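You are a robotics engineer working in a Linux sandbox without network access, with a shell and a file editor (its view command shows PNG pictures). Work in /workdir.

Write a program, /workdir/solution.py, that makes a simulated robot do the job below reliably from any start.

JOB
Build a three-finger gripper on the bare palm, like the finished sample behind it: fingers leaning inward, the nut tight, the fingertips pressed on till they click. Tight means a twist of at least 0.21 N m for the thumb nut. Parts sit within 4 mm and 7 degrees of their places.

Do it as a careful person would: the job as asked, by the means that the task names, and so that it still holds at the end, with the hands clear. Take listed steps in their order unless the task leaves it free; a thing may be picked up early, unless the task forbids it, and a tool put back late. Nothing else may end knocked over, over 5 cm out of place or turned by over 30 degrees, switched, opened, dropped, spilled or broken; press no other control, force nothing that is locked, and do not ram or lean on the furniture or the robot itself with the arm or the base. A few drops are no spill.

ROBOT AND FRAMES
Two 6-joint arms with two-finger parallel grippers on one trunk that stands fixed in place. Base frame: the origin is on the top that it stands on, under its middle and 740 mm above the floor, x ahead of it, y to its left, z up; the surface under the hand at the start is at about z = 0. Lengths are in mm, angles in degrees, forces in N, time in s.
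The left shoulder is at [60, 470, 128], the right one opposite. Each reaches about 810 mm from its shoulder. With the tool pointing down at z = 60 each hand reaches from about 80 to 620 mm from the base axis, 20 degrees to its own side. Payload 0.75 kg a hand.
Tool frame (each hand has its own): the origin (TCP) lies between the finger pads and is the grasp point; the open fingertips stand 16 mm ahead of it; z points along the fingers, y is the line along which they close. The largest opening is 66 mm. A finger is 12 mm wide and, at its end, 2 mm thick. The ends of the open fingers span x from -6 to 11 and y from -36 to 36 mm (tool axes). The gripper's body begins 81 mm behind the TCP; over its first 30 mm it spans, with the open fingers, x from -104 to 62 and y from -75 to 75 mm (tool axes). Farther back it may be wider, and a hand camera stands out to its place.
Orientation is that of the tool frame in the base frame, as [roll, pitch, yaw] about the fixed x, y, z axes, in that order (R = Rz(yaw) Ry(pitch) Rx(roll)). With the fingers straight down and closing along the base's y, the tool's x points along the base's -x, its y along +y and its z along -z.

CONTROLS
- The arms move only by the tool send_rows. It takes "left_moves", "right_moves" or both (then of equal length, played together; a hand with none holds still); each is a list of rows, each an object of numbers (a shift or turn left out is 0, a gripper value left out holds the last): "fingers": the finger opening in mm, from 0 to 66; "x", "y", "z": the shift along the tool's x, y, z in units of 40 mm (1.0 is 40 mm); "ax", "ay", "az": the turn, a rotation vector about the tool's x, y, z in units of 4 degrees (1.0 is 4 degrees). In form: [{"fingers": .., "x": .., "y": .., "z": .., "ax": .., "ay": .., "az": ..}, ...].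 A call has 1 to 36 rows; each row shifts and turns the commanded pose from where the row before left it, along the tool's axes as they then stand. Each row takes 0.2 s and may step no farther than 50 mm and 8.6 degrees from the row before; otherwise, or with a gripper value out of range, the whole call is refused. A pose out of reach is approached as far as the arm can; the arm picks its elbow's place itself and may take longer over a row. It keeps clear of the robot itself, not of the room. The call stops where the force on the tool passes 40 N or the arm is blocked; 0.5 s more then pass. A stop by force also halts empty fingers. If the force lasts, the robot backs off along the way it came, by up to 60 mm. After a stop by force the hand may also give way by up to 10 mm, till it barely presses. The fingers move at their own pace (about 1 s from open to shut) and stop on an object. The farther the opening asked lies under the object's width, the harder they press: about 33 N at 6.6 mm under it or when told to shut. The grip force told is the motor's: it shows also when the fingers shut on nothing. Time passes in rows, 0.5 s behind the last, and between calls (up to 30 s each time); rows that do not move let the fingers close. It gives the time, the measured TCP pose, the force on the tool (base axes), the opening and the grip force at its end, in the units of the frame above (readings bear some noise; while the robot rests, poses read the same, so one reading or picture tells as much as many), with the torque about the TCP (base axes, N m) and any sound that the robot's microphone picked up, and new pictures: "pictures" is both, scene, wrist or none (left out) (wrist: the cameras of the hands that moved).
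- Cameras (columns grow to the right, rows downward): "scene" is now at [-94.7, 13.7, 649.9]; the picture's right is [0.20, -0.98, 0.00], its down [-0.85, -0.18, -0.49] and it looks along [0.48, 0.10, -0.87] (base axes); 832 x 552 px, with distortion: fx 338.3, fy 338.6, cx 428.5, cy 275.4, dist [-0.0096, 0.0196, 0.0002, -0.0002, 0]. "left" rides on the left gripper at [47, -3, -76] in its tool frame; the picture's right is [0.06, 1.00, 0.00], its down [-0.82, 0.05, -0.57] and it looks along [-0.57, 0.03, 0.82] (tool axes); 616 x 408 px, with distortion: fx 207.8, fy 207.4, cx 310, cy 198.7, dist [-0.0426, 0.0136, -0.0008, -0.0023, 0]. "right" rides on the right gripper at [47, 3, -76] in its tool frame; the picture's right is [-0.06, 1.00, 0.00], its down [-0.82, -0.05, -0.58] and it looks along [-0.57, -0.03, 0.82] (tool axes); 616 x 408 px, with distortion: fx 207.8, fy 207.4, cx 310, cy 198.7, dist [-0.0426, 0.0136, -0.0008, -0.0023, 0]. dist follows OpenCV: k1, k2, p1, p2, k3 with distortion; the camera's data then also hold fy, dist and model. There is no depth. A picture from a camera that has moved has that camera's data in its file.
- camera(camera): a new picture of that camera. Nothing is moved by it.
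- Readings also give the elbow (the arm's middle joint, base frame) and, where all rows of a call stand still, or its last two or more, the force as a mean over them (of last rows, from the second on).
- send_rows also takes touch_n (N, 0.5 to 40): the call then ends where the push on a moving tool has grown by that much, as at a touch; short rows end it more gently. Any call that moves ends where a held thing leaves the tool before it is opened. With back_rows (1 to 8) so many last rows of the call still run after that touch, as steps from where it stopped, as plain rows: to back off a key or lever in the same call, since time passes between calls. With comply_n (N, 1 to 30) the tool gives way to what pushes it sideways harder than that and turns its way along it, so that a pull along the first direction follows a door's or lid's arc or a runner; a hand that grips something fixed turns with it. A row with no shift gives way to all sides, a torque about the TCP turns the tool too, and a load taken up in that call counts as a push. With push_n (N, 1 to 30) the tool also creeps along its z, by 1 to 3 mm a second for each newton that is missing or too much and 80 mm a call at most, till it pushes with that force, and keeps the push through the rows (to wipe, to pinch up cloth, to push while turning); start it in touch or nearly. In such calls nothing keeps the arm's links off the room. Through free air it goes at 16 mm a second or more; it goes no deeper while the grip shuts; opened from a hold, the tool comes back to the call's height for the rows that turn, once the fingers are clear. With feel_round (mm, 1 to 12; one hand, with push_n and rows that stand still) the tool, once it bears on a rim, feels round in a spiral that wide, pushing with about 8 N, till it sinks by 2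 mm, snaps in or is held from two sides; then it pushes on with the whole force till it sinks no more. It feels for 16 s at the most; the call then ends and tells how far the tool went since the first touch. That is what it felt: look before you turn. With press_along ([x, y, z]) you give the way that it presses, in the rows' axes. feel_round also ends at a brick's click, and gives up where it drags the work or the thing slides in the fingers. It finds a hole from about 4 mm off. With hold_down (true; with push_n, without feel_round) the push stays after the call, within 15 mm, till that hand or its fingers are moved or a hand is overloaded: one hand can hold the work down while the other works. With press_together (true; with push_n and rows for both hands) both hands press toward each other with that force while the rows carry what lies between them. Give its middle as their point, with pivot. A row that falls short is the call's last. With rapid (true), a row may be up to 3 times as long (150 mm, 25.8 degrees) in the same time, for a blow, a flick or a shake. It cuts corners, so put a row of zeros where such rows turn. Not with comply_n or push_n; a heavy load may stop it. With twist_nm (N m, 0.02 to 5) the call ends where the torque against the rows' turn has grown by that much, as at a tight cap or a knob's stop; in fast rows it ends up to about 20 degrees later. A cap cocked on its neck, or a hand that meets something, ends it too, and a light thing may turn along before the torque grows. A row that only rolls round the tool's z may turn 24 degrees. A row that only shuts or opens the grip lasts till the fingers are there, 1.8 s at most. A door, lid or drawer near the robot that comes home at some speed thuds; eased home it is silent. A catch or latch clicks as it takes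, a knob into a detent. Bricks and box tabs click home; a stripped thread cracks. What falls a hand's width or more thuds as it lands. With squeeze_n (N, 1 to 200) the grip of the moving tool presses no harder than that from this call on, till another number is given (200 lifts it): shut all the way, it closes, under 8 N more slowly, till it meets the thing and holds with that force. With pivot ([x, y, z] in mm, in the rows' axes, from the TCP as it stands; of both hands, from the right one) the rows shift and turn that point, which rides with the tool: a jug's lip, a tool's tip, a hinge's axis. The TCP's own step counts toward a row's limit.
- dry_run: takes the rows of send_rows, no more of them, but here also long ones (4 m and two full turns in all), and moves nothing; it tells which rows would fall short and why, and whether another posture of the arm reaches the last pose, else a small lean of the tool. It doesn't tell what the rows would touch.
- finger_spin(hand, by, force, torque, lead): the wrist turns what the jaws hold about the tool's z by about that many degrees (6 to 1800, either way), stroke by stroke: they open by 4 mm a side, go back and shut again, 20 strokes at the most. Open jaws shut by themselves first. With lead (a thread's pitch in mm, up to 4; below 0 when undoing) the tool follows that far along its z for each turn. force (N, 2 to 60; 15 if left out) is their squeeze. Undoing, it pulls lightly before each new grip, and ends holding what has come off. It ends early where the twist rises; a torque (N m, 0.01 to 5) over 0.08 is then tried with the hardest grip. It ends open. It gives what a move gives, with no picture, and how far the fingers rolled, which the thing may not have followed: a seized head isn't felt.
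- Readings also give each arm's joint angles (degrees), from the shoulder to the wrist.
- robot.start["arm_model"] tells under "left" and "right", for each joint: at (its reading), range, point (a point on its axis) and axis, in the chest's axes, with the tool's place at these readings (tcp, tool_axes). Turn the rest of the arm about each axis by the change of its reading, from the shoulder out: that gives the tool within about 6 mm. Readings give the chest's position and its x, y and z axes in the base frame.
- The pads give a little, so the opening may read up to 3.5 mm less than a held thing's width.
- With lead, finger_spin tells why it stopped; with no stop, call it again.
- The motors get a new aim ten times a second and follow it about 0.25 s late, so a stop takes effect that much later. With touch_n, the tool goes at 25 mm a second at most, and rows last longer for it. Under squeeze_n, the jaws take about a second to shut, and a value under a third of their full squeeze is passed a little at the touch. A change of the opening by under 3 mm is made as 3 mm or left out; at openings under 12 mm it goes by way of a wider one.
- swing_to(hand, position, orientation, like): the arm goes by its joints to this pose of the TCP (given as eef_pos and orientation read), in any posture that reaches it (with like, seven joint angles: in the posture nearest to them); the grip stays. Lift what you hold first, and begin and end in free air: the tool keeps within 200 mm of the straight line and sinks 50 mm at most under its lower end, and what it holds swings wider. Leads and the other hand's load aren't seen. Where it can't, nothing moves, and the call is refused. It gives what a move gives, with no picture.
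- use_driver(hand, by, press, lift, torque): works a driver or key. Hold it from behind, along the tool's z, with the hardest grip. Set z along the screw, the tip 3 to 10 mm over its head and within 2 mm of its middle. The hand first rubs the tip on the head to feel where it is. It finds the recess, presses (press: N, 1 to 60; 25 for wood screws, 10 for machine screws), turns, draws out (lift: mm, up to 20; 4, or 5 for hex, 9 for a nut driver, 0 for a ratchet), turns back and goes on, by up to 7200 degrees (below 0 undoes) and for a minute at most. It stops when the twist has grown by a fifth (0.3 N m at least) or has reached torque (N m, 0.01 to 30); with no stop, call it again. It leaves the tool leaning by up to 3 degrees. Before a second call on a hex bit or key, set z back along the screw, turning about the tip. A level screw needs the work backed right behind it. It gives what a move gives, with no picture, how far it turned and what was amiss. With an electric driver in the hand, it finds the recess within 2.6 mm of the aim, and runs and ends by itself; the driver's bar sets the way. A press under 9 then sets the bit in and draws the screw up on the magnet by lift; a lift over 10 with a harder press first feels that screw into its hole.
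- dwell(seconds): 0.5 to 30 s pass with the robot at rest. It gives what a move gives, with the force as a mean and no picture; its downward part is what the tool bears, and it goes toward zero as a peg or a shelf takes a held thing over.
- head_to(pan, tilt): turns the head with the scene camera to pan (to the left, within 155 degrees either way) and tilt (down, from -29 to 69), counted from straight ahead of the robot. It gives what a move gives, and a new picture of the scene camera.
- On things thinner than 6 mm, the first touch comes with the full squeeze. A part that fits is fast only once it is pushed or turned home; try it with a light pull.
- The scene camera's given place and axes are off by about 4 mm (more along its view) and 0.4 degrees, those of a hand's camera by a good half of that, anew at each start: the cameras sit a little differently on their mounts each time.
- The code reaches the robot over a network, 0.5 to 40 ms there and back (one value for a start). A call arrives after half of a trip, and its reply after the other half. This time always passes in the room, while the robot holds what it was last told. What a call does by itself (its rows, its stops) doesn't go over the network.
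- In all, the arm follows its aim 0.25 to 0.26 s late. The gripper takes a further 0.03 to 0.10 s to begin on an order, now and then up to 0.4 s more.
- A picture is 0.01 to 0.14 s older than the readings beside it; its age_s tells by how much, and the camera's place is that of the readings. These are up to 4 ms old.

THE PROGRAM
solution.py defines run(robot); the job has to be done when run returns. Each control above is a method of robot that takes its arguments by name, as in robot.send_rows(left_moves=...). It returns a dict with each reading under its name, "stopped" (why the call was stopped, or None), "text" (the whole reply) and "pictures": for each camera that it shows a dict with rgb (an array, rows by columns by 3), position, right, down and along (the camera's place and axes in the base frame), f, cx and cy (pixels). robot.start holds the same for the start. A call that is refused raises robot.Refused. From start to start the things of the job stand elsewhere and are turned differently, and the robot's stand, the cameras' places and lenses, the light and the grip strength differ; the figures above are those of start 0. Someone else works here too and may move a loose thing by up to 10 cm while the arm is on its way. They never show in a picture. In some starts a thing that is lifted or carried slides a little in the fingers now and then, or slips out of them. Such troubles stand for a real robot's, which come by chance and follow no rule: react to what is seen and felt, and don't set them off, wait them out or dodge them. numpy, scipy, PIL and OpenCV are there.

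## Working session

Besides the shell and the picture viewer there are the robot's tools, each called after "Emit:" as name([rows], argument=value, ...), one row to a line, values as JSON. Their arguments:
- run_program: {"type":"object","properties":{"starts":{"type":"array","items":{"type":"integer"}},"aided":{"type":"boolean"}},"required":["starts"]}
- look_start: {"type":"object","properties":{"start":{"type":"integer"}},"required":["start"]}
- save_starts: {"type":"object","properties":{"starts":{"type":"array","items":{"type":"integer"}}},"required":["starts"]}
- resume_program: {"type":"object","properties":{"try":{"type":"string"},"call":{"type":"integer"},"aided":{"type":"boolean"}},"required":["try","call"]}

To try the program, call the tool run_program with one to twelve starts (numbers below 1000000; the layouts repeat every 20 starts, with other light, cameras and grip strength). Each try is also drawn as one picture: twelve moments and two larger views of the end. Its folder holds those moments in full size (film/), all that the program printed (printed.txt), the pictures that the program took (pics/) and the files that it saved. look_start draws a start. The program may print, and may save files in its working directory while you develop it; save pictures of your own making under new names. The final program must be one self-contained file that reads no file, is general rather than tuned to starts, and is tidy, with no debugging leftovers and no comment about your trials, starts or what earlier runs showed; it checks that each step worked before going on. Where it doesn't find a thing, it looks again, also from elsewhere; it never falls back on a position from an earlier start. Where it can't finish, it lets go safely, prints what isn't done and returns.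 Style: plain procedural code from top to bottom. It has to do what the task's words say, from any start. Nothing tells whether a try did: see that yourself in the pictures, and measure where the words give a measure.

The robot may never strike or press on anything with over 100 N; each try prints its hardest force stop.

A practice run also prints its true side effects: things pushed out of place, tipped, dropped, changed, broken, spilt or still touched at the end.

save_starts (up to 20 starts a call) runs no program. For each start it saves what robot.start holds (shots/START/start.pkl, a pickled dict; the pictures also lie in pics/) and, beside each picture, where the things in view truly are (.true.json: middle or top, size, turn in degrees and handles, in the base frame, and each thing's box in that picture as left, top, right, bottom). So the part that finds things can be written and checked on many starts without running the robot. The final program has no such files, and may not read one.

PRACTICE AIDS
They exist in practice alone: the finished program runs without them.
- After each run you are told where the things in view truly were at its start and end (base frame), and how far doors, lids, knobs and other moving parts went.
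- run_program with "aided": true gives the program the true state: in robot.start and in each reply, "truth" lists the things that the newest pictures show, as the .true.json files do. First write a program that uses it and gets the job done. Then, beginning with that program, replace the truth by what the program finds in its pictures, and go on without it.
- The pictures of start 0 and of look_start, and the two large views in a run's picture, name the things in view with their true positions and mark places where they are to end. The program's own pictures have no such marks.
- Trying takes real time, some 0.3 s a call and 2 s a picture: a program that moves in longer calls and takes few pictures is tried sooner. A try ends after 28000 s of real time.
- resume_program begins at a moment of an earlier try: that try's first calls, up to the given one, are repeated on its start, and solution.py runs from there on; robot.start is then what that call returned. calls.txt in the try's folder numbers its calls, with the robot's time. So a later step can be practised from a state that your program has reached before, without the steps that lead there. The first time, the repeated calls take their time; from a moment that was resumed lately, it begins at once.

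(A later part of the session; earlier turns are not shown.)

```bash
cd /workdir && cat dev/mk.sh && dev/mk.sh && wc -l solution.py && python -c "import ast,sys; ast.parse(open('solution.py').read()); print('ok')" && grep -n "open(\|np.save\|imwrite\|pickle\|truth" solution.py | head; cp solution.py dev/keep/final_041.py; cp -r src dev/keep/src_run041
```

```text
#!/bin/bash
# usage: [STATE=runs/x/stateN.pkl] mk.sh files...  (core sources + experiment -> solution.py)
cd /workdir; cat src/[a-y]_*.py "$@" > solution.py
if [ -n "$STATE" ]; then echo "import base64; _STATE = pickle.loads(base64.b64decode('$(base64 -w0 $STATE)'))" >> solution.py; fi
python3 -m py_compile solution.py && wc -l solution.py
2157 solution.py
2157 solution.py
ok
```

Emit:
run_program(starts=[269,270,271,272,273,274,275,276,277,278,279,280])

```text
start 269: the program ran to its end; ended at 731 s after 489 calls; force stops 0; side effects: none; picture: runs/041_start269/film.png
truly, at the start (base frame, mm): gripper palm middle [262.0, -126.0, 48.0], turned -122.0 degrees; clamp plate middle [154.0, 42.0, 11.0], turned 28.0 degrees; knuckle middle [281.0, 72.0, 19.0], turned -24.0 degrees; gripper finger middle [303.0, -279.0, 55.0], turned -78.0 degrees; knuckle middle [134.0, 166.0, 19.0], turned -142.0 degrees; gripper finger middle [315.0, -333.0, 55.0], turned -78.0 degrees; knuckle middle [341.0, 223.0, 19.0], turned -121.0 degrees; gripper finger middle [326.0, -387.0, 55.0], turned -78.0 degrees; thumb nut middle [323.0, 165.0, 8.0], turned -8.0 degrees; rubber fingertip middle [119.0, -144.0, 14.0], turned 158.0 degrees; rubber fingertip middle [220.0, -324.0, 14.0], turned -76.0 degrees; rubber fingertip middle [137.0, -284.0, 14.0], turned -85.0 degrees; finger holder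 middle [315.0, -336.0, 12.0], turned -78.0 degrees
truly, at the end (base frame, mm): gripper palm middle [261.0, -126.0, 48.0], turned -123.0 degrees; clamp plate middle [261.0, -125.0, 69.0], turned 13.0 degrees; knuckle middle [295.0, -147.0, 65.0], turned -32.0 degrees; gripper finger middle [221.0, -146.0, 115.0], turned -154.0 degrees; knuckle middle [225.0, -144.0, 65.0], turned -154.0 degrees; gripper finger middle [298.0, -150.0, 115.0], turned -32.0 degrees; knuckle middle [263.0, -85.0, 65.0], turned 87.0 degrees; gripper finger middle [263.0, -81.0, 115.0], turned 87.0 degrees; thumb nut middle [261.0, -126.0, 87.0], turned 2.0 degrees; rubber fingertip middle [263.0, -89.0, 168.0], turned 172.0 degrees; rubber fingertip middle [291.0, -145.0, 168.0], turned -62.0 degrees; rubber fingertip middle [228.0, -142.0, 168.0], turned -118.0 degrees; finger holder middle [316.0, -336.0, 12.0], turned -78.0 degrees; safety goggles middle [590.0, -640.0, 37.0], turned -77.0 degrees; calculator middle [590.0, 440.0, 10.0], turned -91.0 degrees
The gripper is built.

start 270: the program ran to its end; ended at 977 s after 386 calls; force stops 0; side effects: none; picture: runs/041_start270/film.png
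truly, at the start (base frame, mm): gripper palm middle [279.0, -46.0, 48.0], turned -45.0 degrees; clamp plate middle [229.0, 285.0, 11.0], turned 29.0 degrees; knuckle middle [404.0, -186.0, 19.0], turned 82.0 degrees; gripper finger middle [347.0, -291.0, 55.0], turned -89.0 degrees; knuckle middle [445.0, 59.0, 19.0], turned -100.0 degrees; gripper finger middle [348.0, -346.0, 55.0], turned -89.0 degrees; knuckle middle [283.0, 124.0, 19.0], turned 26.0 degrees; gripper finger middle [348.0, -401.0, 55.0], turned -89.0 degrees; thumb nut middle [452.0, 240.0, 8.0], turned 39.0 degrees; rubber fingertip middle [206.0, -264.0, 14.0], turned 174.0 degrees; rubber fingertip middle [147.0, -322.0, 14.0], turned -43.0 degrees; rubber fingertip middle [269.0, -314.0, 14.0], turned -151.0 degrees; calculator middle [640.0, 440.0, 10.0], turned -91.0 degrees; finger holder middle [348.0, -350.0, 12.0], turned -89.0 degrees
truly, at the end (base frame, mm): gripper palm middle [279.0, -46.0, 48.0], turned -45.0 degrees; clamp plate middle [229.0, 285.0, 11.0], turned 29.0 degrees; knuckle middle [685.0, -133.0, 12.0], turned 54.0 degrees; gripper finger middle [347.0, -291.0, 55.0], turned -89.0 degrees; knuckle middle [241.0, -36.0, 65.0], turned 165.0 degrees; gripper finger middle [348.0, -346.0, 55.0], turned -89.0 degrees; knuckle middle [308.0, -19.0, 65.0], turned 44.0 degrees; gripper finger middle [348.0, -401.0, 55.0], turned -89.0 degrees; thumb nut middle [452.0, 240.0, 8.0], turned 39.0 degrees; rubber fingertip middle [206.0, -264.0, 14.0], turned 174.0 degrees; rubber fingertip middle [147.0, -322.0, 14.0], turned -43.0 degrees; rubber fingertip middle [269.0, -314.0, 14.0], turned -151.0 degrees; finger holder middle [348.0, -350.0, 12.0], turned -89.0 degrees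; safety goggles middle [640.0, -640.0, 37.0], turned -77.0 degrees
Trouble: the right arm stopped in row 10 (right hand): the held thing left the tool; the commanded pose is now the measured one
Trouble: the knuckle had to be pushed clear
Trouble: the knuckle had to be pushed clear
Trouble: the knuckle had to be pushed clear
Trouble: the knuckle had to be pushed clear
Trouble: no grasp brings the knuckle to its place
Trouble: no grasp brings the knuckle to its place
Trouble: no grasp brings the knuckle to its place
Trouble: no grasp brings the knuckle to its place
Trouble: no grasp brings the knuckle to its place
Trouble: no grasp brings the knuckle to its place
Trouble: no grasp brings the knuckle to its place
Trouble: no grasp brings the knuckle to its place
Trouble: no grasp brings the knuckle to its place
Trouble: no grasp brings the knuckle to its place
Trouble: no grasp brings the knuckle to its place
Trouble: no grasp brings the knuckle to its place
Trouble: no grasp brings the knuckle to its place
Trouble: no grasp brings the knuckle to its place
Trouble: no grasp brings the knuckle to its place
Trouble: no grasp brings the knuckle to its place
Not done: knuckle (2 of 3 done), plate (0 of 1 done), nut (0 of 1 done), finger (0 of 3 done), tip (0 of 3 done)

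start 271: the program ran to its end; ended at 784 s after 539 calls; force stops 0; side effects: none; picture: runs/041_start271/film.png
truly, at the start (base frame, mm): gripper palm middle [342.0, -79.0, 48.0], turned -110.0 degrees; clamp plate middle [190.0, -24.0, 11.0], turned 31.0 degrees; knuckle middle [465.0, 77.0, 19.0], turned 17.0 degrees; gripper finger middle [365.0, -244.0, 55.0], turned -101.0 degrees; knuckle middle [187.0, 133.0, 19.0], turned 57.0 degrees; gripper finger middle [354.0, -298.0, 55.0], turned -101.0 degrees; knuckle middle [372.0, 176.0, 19.0], turned 145.0 degrees; gripper finger middle [343.0, -352.0, 55.0], turned -101.0 degrees; thumb nut middle [248.0, 94.0, 8.0], turned 92.0 degrees; rubber fingertip middle [192.0, -237.0, 14.0], turned -66.0 degrees; rubber fingertip middle [144.0, -217.0, 14.0], turned -58.0 degrees; rubber fingertip middle [231.0, -357.0, 14.0], turned -79.0 degrees; finger holder middle [353.0, -301.0, 12.0], turned -101.0 degrees; safety goggles middle [640.0, -590.0, 37.0], turned -77.0 degrees
truly, at the end (base frame, mm): gripper palm middle [342.0, -80.0, 48.0], turned -111.0 degrees; clamp plate middle [342.0, -80.0, 69.0], turned 25.0 degrees; knuckle middle [380.0, -94.0, 65.0], turned -21.0 degrees; gripper finger middle [307.0, -108.0, 115.0], turned -141.0 degrees; knuckle middle [311.0, -105.0, 65.0], turned -140.0 degrees; gripper finger middle [384.0, -96.0, 115.0], turned -21.0 degrees; knuckle middle [336.0, -40.0, 65.0], turned 99.0 degrees; gripper finger middle [335.0, -35.0, 115.0], turned 99.0 degrees; thumb nut middle [342.0, -80.0, 87.0], turned 35.0 degrees; rubber fingertip middle [314.0, -103.0, 168.0], turned -87.0 degrees; rubber fingertip middle [337.0, -44.0, 167.0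], turned -173.0 degrees; rubber fingertip middle [376.0, -93.0, 168.0], turned -55.0 degrees; finger holder middle [352.0, -302.0, 12.0], turned -101.0 degrees; safety goggles middle [640.0, -590.0, 37.0], turned -77.0 degrees; calculator middle [640.0, 490.0, 10.0], turned -91.0 degrees
The gripper is built.

start 272: the program ran to its end; ended at 746 s after 505 calls; force stops 0; side effects: none; picture: runs/041_start272/film.png
truly, at the start (base frame, mm): gripper palm middle [275.0, -131.0, 48.0], turned -61.0 degrees; clamp plate middle [143.0, 47.0, 11.0], turned 1.0 degrees; knuckle middle [82.0, 150.0, 19.0], turned -108.0 degrees; gripper finger middle [398.0, -298.0, 55.0], turned -112.0 degrees; knuckle middle [398.0, 172.0, 19.0], turned 24.0 degrees; gripper finger middle [377.0, -349.0, 55.0], turned -112.0 degrees; knuckle middle [333.0, -3.0, 19.0], turned 171.0 degrees; gripper finger middle [357.0, -400.0, 55.0], turned -112.0 degrees; thumb nut middle [304.0, 261.0, 8.0], turned 90.0 degrees; rubber fingertip middle [261.0, -277.0, 14.0], turned -64.0 degrees; rubber fingertip middle [140.0, -272.0, 14.0], turned -116.0 degrees; rubber fingertip middle [180.0, -335.0, 14.0], turned -78.0 degrees; calculator middle [590.0, 440.0, 10.0], turned -91.0 degrees; finger holder middle [376.0, -353.0, 12.0], turned -112.0 degrees; safety goggles middle [590.0, -640.0, 37.0], turned -77.0 degrees
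truly, at the end (base frame, mm): gripper palm middle [274.0, -134.0, 48.0], turned -64.0 degrees; clamp plate middle [273.0, -134.0, 69.0], turned -16.0 degrees; knuckle middle [271.0, -174.0, 65.0], turned -95.0 degrees; gripper finger middle [271.0, -178.0, 115.0], turned -95.0 degrees; knuckle middle [311.0, -117.0, 65.0], turned 26.0 degrees; gripper finger middle [238.0, -109.0, 115.0], turned 144.0 degrees; knuckle middle [242.0, -111.0, 65.0], turned 145.0 degrees; gripper finger middle [315.0, -115.0, 115.0], turned 25.0 degrees; thumb nut middle [274.0, -134.0, 87.0], turned -82.0 degrees; rubber fingertip middle [245.0, -114.0, 168.0], turned -39.0 degrees; rubber fingertip middle [272.0, -170.0, 168.0], turned -105.0 degrees; rubber fingertip middle [307.0, -119.0, 168.0], turned -97.0 degrees; finger holder middle [373.0, -353.0, 12.0], turned -112.0 degrees; safety goggles middle [590.0, -640.0, 37.0], turned -77.0 degrees; calculator middle [590.0, 440.0, 10.0], turned -91.0 degrees
The gripper is built.

start 273: the program ran to its end; ended at 743 s after 506 calls; force stops 0; side effects: none; picture: runs/041_start273/film.png
truly, at the start (base frame, mm): gripper palm middle [362.0, -106.0, 48.0], turned 160.0 degrees; clamp plate middle [49.0, 162.0, 11.0], turned 72.0 degrees; knuckle middle [184.0, -120.0, 19.0], turned -140.0 degrees; gripper finger middle [315.0, -247.0, 55.0], turned -73.0 degrees; knuckle middle [295.0, 117.0, 19.0], turned 112.0 degrees; gripper finger middle [331.0, -300.0, 55.0], turned -73.0 degrees; knuckle middle [170.0, 188.0, 19.0], turned 14.0 degrees; gripper finger middle [348.0, -352.0, 55.0], turned -73.0 degrees; thumb nut middle [371.0, 186.0, 8.0], turned -89.0 degrees; rubber fingertip middle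 [233.0, -227.0, 14.0], turned -77.0 degrees; rubber fingertip middle [127.0, -293.0, 14.0], turned -89.0 degrees; rubber fingertip middle [232.0, -290.0, 14.0], turned 0.0 degrees; finger holder middle [332.0, -303.0, 12.0], turned -73.0 degrees; safety goggles middle [590.0, -640.0, 37.0], turned -77.0 degrees
truly, at the end (base frame, mm): gripper palm middle [360.0, -108.0, 48.0], turned 158.0 degrees; clamp plate middle [360.0, -108.0, 69.0], turned 36.0 degrees; knuckle middle [346.0, -146.0, 65.0], turned -112.0 degrees; gripper finger middle [344.0, -150.0, 115.0], turned -112.0 degrees; knuckle middle [335.0, -76.0, 65.0], turned 128.0 degrees; gripper finger middle [332.0, -72.0, 115.0], turned 129.0 degrees; knuckle middle [400.0, -102.0, 65.0], turned 8.0 degrees; gripper finger middle [405.0, -101.0, 115.0], turned 8.0 degrees; thumb nut middle [360.0, -108.0, 87.0], turned 156.0 degrees; rubber fingertip middle [338.0, -79.0, 168.0], turned -83.0 degrees; rubber fingertip middle [396.0, -102.0, 168.0], turned -68.0 degrees; rubber fingertip middle [347.0, -142.0, 168.0], turned 23.0 degrees; finger holder middle [332.0, -303.0, 12.0], turned -73.0 degrees; safety goggles middle [590.0, -640.0, 37.0], turned -77.0 degrees; calculator middle [590.0, 440.0, 10.0], turned -91.0 degrees
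The gripper is built.

start 274: the program ran to its end; ended at 755 s after 497 calls; force stops 0; side effects: none; picture: runs/041_start274/film.png
truly, at the start (base frame, mm): gripper palm middle [293.0, 17.0, 48.0], turned -66.0 degrees; clamp plate middle [253.0, 284.0, 11.0], turned -88.0 degrees; knuckle middle [1.0, 185.0, 19.0], turned -78.0 degrees; gripper finger middle [320.0, -153.0, 55.0], turned -88.0 degrees; knuckle middle [355.0, 431.0, 19.0], turned -145.0 degrees; gripper finger middle [323.0, -208.0, 55.0], turned -88.0 degrees; knuckle middle [167.0, 34.0, 19.0], turned -100.0 degrees; gripper finger middle [325.0, -263.0, 55.0], turned -88.0 degrees; thumb nut middle [347.0, 226.0, 8.0], turned -86.0 degrees; rubber fingertip middle [201.0, -104.0, 14.0], turned -95.0 degrees; rubber fingertip middle [248.0, -172.0, 14.0], turned -21.0 degrees; rubber fingertip middle [108.0, -151.0, 14.0], turned -152.0 degrees; finger holder middle [323.0, -212.0, 12.0], turned -88.0 degrees; safety goggles middle [590.0, -490.0, 37.0], turned -77.0 degrees
truly, at the end (base frame, mm): gripper palm middle [293.0, 17.0, 48.0], turned -66.0 degrees; clamp plate middle [292.0, 18.0, 69.0], turned -110.0 degrees; knuckle middle [330.0, 34.0, 65.0], turned 24.0 degrees; gripper finger middle [288.0, -27.0, 115.0], turned -97.0 degrees; knuckle middle [260.0, 41.0, 65.0], turned 144.0 degrees; gripper finger middle [334.0, 35.0, 115.0], turned 24.0 degrees; knuckle middle [288.0, -23.0, 65.0], turned -96.0 degrees; gripper finger middle [257.0, 44.0, 115.0], turned 145.0 degrees; thumb nut middle [293.0, 17.0, 87.0], turned -141.0 degrees; rubber fingertip middle [326.0, 32.0, 168.0], turned -88.0 degrees; rubber fingertip middle [264.0,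 39.0, 168.0], turned -56.0 degrees; rubber fingertip middle [289.0, -19.0, 168.0], turned 157.0 degrees; safety goggles middle [590.0, -490.0, 37.0], turned -77.0 degrees; finger holder middle [321.0, -213.0, 12.0], turned -87.0 degrees; calculator middle [590.0, 590.0, 10.0], turned -91.0 degrees
The gripper is built.

start 275: the program ran to its end; ended at 797 s after 522 calls; force stops 0; side effects: none; picture: runs/041_start275/film.png
truly, at the start (base frame, mm): gripper palm middle [296.0, -31.0, 48.0], turned 37.0 degrees; clamp plate middle [62.0, 98.0, 11.0], turned -130.0 degrees; knuckle middle [245.0, 304.0, 19.0], turned 127.0 degrees; gripper finger middle [347.0, -202.0, 55.0], turned -52.0 degrees; knuckle middle [144.0, 96.0, 19.0], turned -16.0 degrees; gripper finger middle [381.0, -245.0, 55.0], turned -52.0 degrees; knuckle middle [302.0, 297.0, 19.0], turned 72.0 degrees; gripper finger middle [415.0, -288.0, 55.0], turned -52.0 degrees; thumb nut middle [283.0, 204.0, 8.0], turned 62.0 degrees; rubber fingertip middle [123.0, -78.0, 14.0], turned -82.0 degrees; rubber fingertip middle [274.0, -175.0, 14.0], turned -84.0 degrees; rubber fingertip middle [182.0, -204.0, 14.0], turned 95.0 degrees; finger holder middle [383.0, -248.0, 12.0], turned -52.0 degrees
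truly, at the end (base frame, mm): gripper palm middle [295.0, -36.0, 48.0], turned 33.0 degrees; clamp plate middle [295.0, -36.0, 69.0], turned -161.0 degrees; knuckle middle [274.0, -1.0, 65.0], turned 123.0 degrees; gripper finger middle [274.0, -75.0, 115.0], turned -118.0 degrees; knuckle middle [335.0, -33.0, 65.0], turned 3.0 degrees; gripper finger middle [340.0, -33.0, 115.0], turned 2.0 degrees; knuckle middle [276.0, -71.0, 65.0], turned -118.0 degrees; gripper finger middle [271.0, 3.0, 115.0], turned 123.0 degrees; thumb nut middle [295.0, -36.0, 87.0], turned 77.0 degrees; rubber fingertip middle [278.0, -68.0, 168.0], turned -95.0 degrees; rubber fingertip middle [276.0, -5.0, 168.0], turned -141.0 degrees; rubber fingertip middle [331.0, -33.0, 168.0], turned 174.0 degrees; finger holder middle [383.0, -248.0, 12.0], turned -52.0 degrees; safety goggles middle [590.0, -540.0, 37.0], turned -77.0 degrees; calculator middle [590.0, 540.0, 10.0], turned -91.0 degrees
The gripper is built.

start 276: the program ran to its end; ended at 758 s after 524 calls; force stops 0; side effects: none; picture: runs/041_start276/film.png
truly, at the start (base frame, mm): gripper palm middle [333.0, -5.0, 48.0], turned -103.0 degrees; clamp plate middle [438.0, 190.0, 11.0], turned 42.0 degrees; knuckle middle [430.0, 287.0, 19.0], turned -157.0 degrees; gripper finger middle [391.0, -148.0, 55.0], turned -62.0 degrees; knuckle middle [497.0, 362.0, 19.0], turned 39.0 degrees; gripper finger middle [417.0, -196.0, 55.0], turned -62.0 degrees; knuckle middle [321.0, 258.0, 19.0], turned -164.0 degrees; gripper finger middle [443.0, -245.0, 55.0], turned -62.0 degrees; thumb nut middle [261.0, 151.0, 8.0], turned 144.0 degrees; rubber fingertip middle [222.0, -161.0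, 14.0], turned -55.0 degrees; rubber fingertip middle [303.0, -190.0, 14.0], turned -61.0 degrees; rubber fingertip middle [225.0, -280.0, 14.0], turned -112.0 degrees; finger holder middle [419.0, -199.0, 12.0], turned -62.0 degrees
truly, at the end (base frame, mm): gripper palm middle [333.0, -6.0, 48.0], turned -104.0 degrees; clamp plate middle [333.0, -6.0, 69.0], turned 13.0 degrees; knuckle middle [322.0, 33.0, 65.0], turned 106.0 degrees; gripper finger middle [302.0, -38.0, 115.0], turned -134.0 degrees; knuckle middle [372.0, -15.0, 65.0], turned -14.0 degrees; gripper finger middle [376.0, -16.0, 115.0], turned -14.0 degrees; knuckle middle [305.0, -35.0, 65.0], turned -134.0 degrees; gripper finger middle [320.0, 38.0, 115.0], turned 107.0 degrees; thumb nut middle [333.0, -6.0, 87.0], turned 157.0 degrees; rubber fingertip middle [308.0, -32.0, 168.0], turned -25.0 degrees; rubber fingertip middle [368.0, -14.0, 168.0], turned 0.0 degrees; rubber fingertip middle [323.0, 30.0, 167.0], turned 56.0 degrees; finger holder middle [417.0, -201.0, 12.0], turned -61.0 degrees; safety goggles middle [640.0, -540.0, 37.0], turned -77.0 degrees
The gripper is built.

start 277: the program ran to its end; ended at 743 s after 499 calls; force stops 0; side effects: none; picture: runs/041_start277/film.png
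truly, at the start (base frame, mm): gripper palm middle [269.0, -121.0, 48.0], turned -65.0 degrees; clamp plate middle [294.0, 171.0, 11.0], turned -63.0 degrees; knuckle middle [256.0, 61.0, 19.0], turned -59.0 degrees; gripper finger middle [393.0, -257.0, 55.0], turned -94.0 degrees; knuckle middle [421.0, -6.0, 19.0], turned -144.0 degrees; gripper finger middle [390.0, -312.0, 55.0], turned -94.0 degrees; knuckle middle [195.0, 20.0, 19.0], turned -115.0 degrees; gripper finger middle [386.0, -367.0, 55.0], turned -94.0 degrees; thumb nut middle [332.0, 36.0, 8.0], turned -25.0 degrees; rubber fingertip middle [323.0, -243.0, 14.0], turned -65.0 degrees; rubber fingertip middle [316.0, -292.0, 14.0], turned -91.0 degrees; rubber fingertip middle [95.0, -325.0, 14.0], turned -72.0 degrees; calculator middle [590.0, 440.0, 10.0], turned -91.0 degrees; finger holder middle [389.0, -316.0, 12.0], turned -94.0 degrees
truly, at the end (base frame, mm): gripper palm middle [269.0, -123.0, 48.0], turned -67.0 degrees; clamp plate middle [269.0, -122.0, 69.0], turned -1.0 degrees; knuckle middle [237.0, -99.0, 65.0], turned 143.0 degrees; gripper finger middle [263.0, -167.0, 115.0], turned -97.0 degrees; knuckle middle [306.0, -106.0, 65.0], turned 23.0 degrees; gripper finger middle [233.0, -96.0, 115.0], turned 143.0 degrees; knuckle middle [264.0, -163.0, 65.0], turned -97.0 degrees; gripper finger middle [310.0, -104.0, 115.0], turned 23.0 degrees; thumb nut middle [269.0, -123.0, 87.0], turned -49.0 degrees; rubber fingertip middle [264.0, -159.0, 168.0], turned -28.0 degrees; rubber fingertip middle [240.0, -101.0, 168.0], turned -51.0 degrees; rubber fingertip middle [303.0, -108.0, 168.0], turned -124.0 degrees; finger holder middle [389.0, -316.0, 12.0], turned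 -94.0 degrees; safety goggles middle [590.0, -640.0, 37.0], turned -77.0 degrees; calculator middle [590.0, 440.0, 10.0], turned -91.0 degrees
The gripper is built.

start 278: the program ran to its end; ended at 860 s after 602 calls; force stops 0; side effects: none; picture: runs/041_start278/film.png
truly, at the start (base frame, mm): gripper palm middle [296.0, 60.0, 48.0], turned -80.0 degrees; clamp plate middle [343.0, 275.0, 11.0], turned 115.0 degrees; knuckle middle [117.0, 217.0, 19.0], turned 175.0 degrees; gripper finger middle [399.0, -83.0, 55.0], turned -88.0 degrees; knuckle middle [301.0, 361.0, 19.0], turned -38.0 degrees; gripper finger middle [400.0, -138.0, 55.0], turned -88.0 degrees; knuckle middle [161.0, 61.0, 19.0], turned 71.0 degrees; gripper finger middle [402.0, -193.0, 55.0], turned -88.0 degrees; thumb nut middle [379.0, 421.0, 8.0], turned -52.0 degrees; rubber fingertip middle [319.0, -72.0, 14.0], turned -124.0 degrees; rubber fingertip middle [328.0, -177.0, 14.0], turned -109.0 degrees; rubber fingertip middle [273.0, -63.0, 14.0], turned -62.0 degrees; finger holder middle [400.0, -142.0, 12.0], turned -88.0 degrees
truly, at the end (base frame, mm): gripper palm middle [295.0, 61.0, 48.0], turned -82.0 degrees; clamp plate middle [296.0, 60.0, 69.0], turned 60.0 degrees; knuckle middle [335.0, 66.0, 65.0], turned 8.0 degrees; gripper finger middle [340.0, 67.0, 115.0], turned 8.0 degrees; knuckle middle [281.0, 23.0, 65.0], turned -112.0 degrees; gripper finger middle [267.0, 96.0, 115.0], turned 129.0 degrees; knuckle middle [270.0, 92.0, 65.0], turned 128.0 degrees; gripper finger middle [279.0, 19.0, 115.0], turned -112.0 degrees; thumb nut middle [295.0, 61.0, 87.0], turned -138.0 degrees; rubber fingertip middle [282.0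, 27.0, 168.0], turned -116.0 degrees; rubber fingertip middle [332.0, 66.0, 168.0], turned -145.0 degrees; rubber fingertip middle [272.0, 89.0, 168.0], turned -171.0 degrees; safety goggles middle [640.0, -440.0, 37.0], turned -77.0 degrees; finger holder middle [399.0, -142.0, 12.0], turned -88.0 degrees
The gripper is built.

start 279: the program ran to its end; ended at 818 s after 543 calls; force stops 0; side effects: none; picture: runs/041_start279/film.png
truly, at the start (base frame, mm): gripper palm middle [357.0, 111.0, 48.0], turned -87.0 degrees; clamp plate middle [351.0, 313.0, 11.0], turned 38.0 degrees; knuckle middle [127.0, 258.0, 19.0], turned 140.0 degrees; gripper finger middle [349.0, -76.0, 55.0], turned -62.0 degrees; knuckle middle [445.0, 268.0, 19.0], turned -67.0 degrees; gripper finger middle [375.0, -125.0, 55.0], turned -62.0 degrees; knuckle middle [217.0, 116.0, 19.0], turned 95.0 degrees; gripper finger middle [400.0, -174.0, 55.0], turned -62.0 degrees; thumb nut middle [278.0, 414.0, 8.0], turned -7.0 degrees; rubber fingertip middle [209.0, -33.0, 14.0], turned -72.0 degrees; rubber fingertip middle [192.0, -118.0, 14.0], turned -42.0 degrees; rubber fingertip middle [276.0, -213.0, 14.0], turned -105.0 degrees; finger holder middle [376.0, -128.0, 12.0], turned -62.0 degrees
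truly, at the end (base frame, mm): gripper palm middle [311.0, 28.0, 48.0], turned -94.0 degrees; clamp plate middle [311.0, 27.0, 69.0], turned -27.0 degrees; knuckle middle [288.0, -5.0, 65.0], turned -124.0 degrees; gripper finger middle [356.0, 24.0, 115.0], turned -5.0 degrees; knuckle middle [351.0, 24.0, 65.0], turned -4.0 degrees; gripper finger middle [285.0, -9.0, 115.0], turned -124.0 degrees; knuckle middle [294.0, 64.0, 65.0], turned 116.0 degrees; gripper finger middle [292.0, 69.0, 115.0], turned 115.0 degrees; thumb nut middle [311.0, 28.0, 87.0], turned -90.0 degrees; rubber fingertip middle [296.0, 61.0, 168.0], turned -16.0 degrees; rubber fingertip middle [290.0, -2.0, 168.0], turned -18.0 degrees; rubber fingertip middle [347.0, 25.0, 168.0], turned -140.0 degrees; safety goggles middle [640.0, -440.0, 37.0], turned -77.0 degrees; finger holder middle [374.0, -131.0, 12.0], turned -63.0 degrees
Trouble: the palm is not where it was seen
The gripper is built.

start 280: the program ran to its end; ended at 763 s after 503 calls; force stops 0; side effects: none; picture: runs/041_start280/film.png
truly, at the start (base frame, mm): gripper palm middle [280.0, -63.0, 48.0], turned -68.0 degrees; clamp plate middle [207.0, 264.0, 11.0], turned 74.0 degrees; knuckle middle [124.0, 85.0, 19.0], turned -113.0 degrees; gripper finger middle [452.0, -229.0, 55.0], turned -67.0 degrees; knuckle middle [424.0, -93.0, 19.0], turned -142.0 degrees; gripper finger middle [474.0, -280.0, 55.0], turned -67.0 degrees; knuckle middle [437.0, 77.0, 19.0], turned -81.0 degrees; gripper finger middle [496.0, -330.0, 55.0], turned -67.0 degrees; thumb nut middle [348.0, 185.0, 8.0], turned -125.0 degrees; rubber fingertip middle [330.0, -201.0, 14.0], turned -76.0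 degrees; rubber fingertip middle [319.0, -298.0, 14.0], turned 113.0 degrees; rubber fingertip middle [190.0, -228.0, 14.0], turned -124.0 degrees; finger holder middle [475.0, -283.0, 12.0], turned -67.0 degrees
truly, at the end (base frame, mm): gripper palm middle [280.0, -65.0, 48.0], turned -70.0 degrees; clamp plate middle [280.0, -65.0, 69.0], turned 3.0 degrees; knuckle middle [250.0, -39.0, 65.0], turned 140.0 degrees; gripper finger middle [272.0, -109.0, 115.0], turned -101.0 degrees; knuckle middle [273.0, -105.0, 65.0], turned -100.0 degrees; gripper finger middle [246.0, -36.0, 115.0], turned 141.0 degrees; knuckle middle [319.0, -52.0, 65.0], turned 20.0 degrees; gripper finger middle [323.0, -50.0, 115.0], turned 20.0 degrees; thumb nut middle [280.0, -65.0, 87.0], turned -172.0 degrees; rubber fingertip middle [274.0, -101.0, 168.0], turned -38.0 degrees; rubber fingertip middle [315.0, -53.0, 168.0], turned 177.0 degrees; rubber fingertip middle [253.0, -41.0, 168.0], turned -119.0 degrees; finger holder middle [472.0, -284.0, 12.0], turned -67.0 degrees; safety goggles middle [640.0, -590.0, 37.0], turned -77.0 degrees; calculator middle [640.0, 490.0, 10.0], turned -91.0 degrees
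The gripper is built.
```

```bash
cd /workdir && ls runs/041_start270 runs/041_start270/pics | head -120 && cat runs/041_start270/calls.txt | cut -c1-220 | sed -n 1,400p | grep -n -i "stop\|left the" | head -30
```

```text
runs/041_start270:
calls.txt
film
film.png
pics
printed.txt
solution.py

runs/041_start270/pics:
000_left.json
000_left.png
000_right.json
000_right.png
000_scene.json
000_scene.png
007_scene.json
007_scene.png
012_left.json
012_left.png
015_left.json
015_left.png
018_left.json
018_left.png
021_left.json
021_left.png
024_left.json
024_left.png
030_right.json
030_right.png
033_right.json
033_right.png
036_right.json
036_right.png
039_right.json
039_right.png
042_right.json
042_right.png
045_scene.json
045_scene.png
049_right.json
049_right.png
051_right.json
051_right.png
058_right.json
058_right.png
064_scene.json
064_scene.png
068_right.json
068_right.png
073_left.json
073_left.png
075_left.json
075_left.png
084_left.json
084_left.png
087_left.json
087_left.png
092_left.json
092_left.png
103_left.json
103_left.png
107_left.json
107_left.png
109_left.json
109_left.png
115_left.json
115_left.png
119_left.json
119_left.png
125_left.json
125_left.png
134_left.json
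134_left.png
149_scene.json
149_scene.png
152_right.json
152_right.png
154_right.json
154_right.png
158_right.json
158_right.png
163_right.json
163_right.png
175_scene.json
175_scene.png
178_right.json
178_right.png
180_right.json
180_right.png
184_right.json
184_right.png
188_right.json
188_right.png
202_scene.json
202_scene.png
205_right.json
205_right.png
207_right.json
207_right.png
211_right.json
211_right.png
215_right.json
215_right.png
226_scene.json
226_scene.png
229_right.json
229_right.png
231_right.json
231_right.png
234_right.json
234_right.png
239_right.json
239_right.png
244_scene.json
244_scene.png
247_right.json
247_right.png
249_right.json
249_right.png
252_right.json
```

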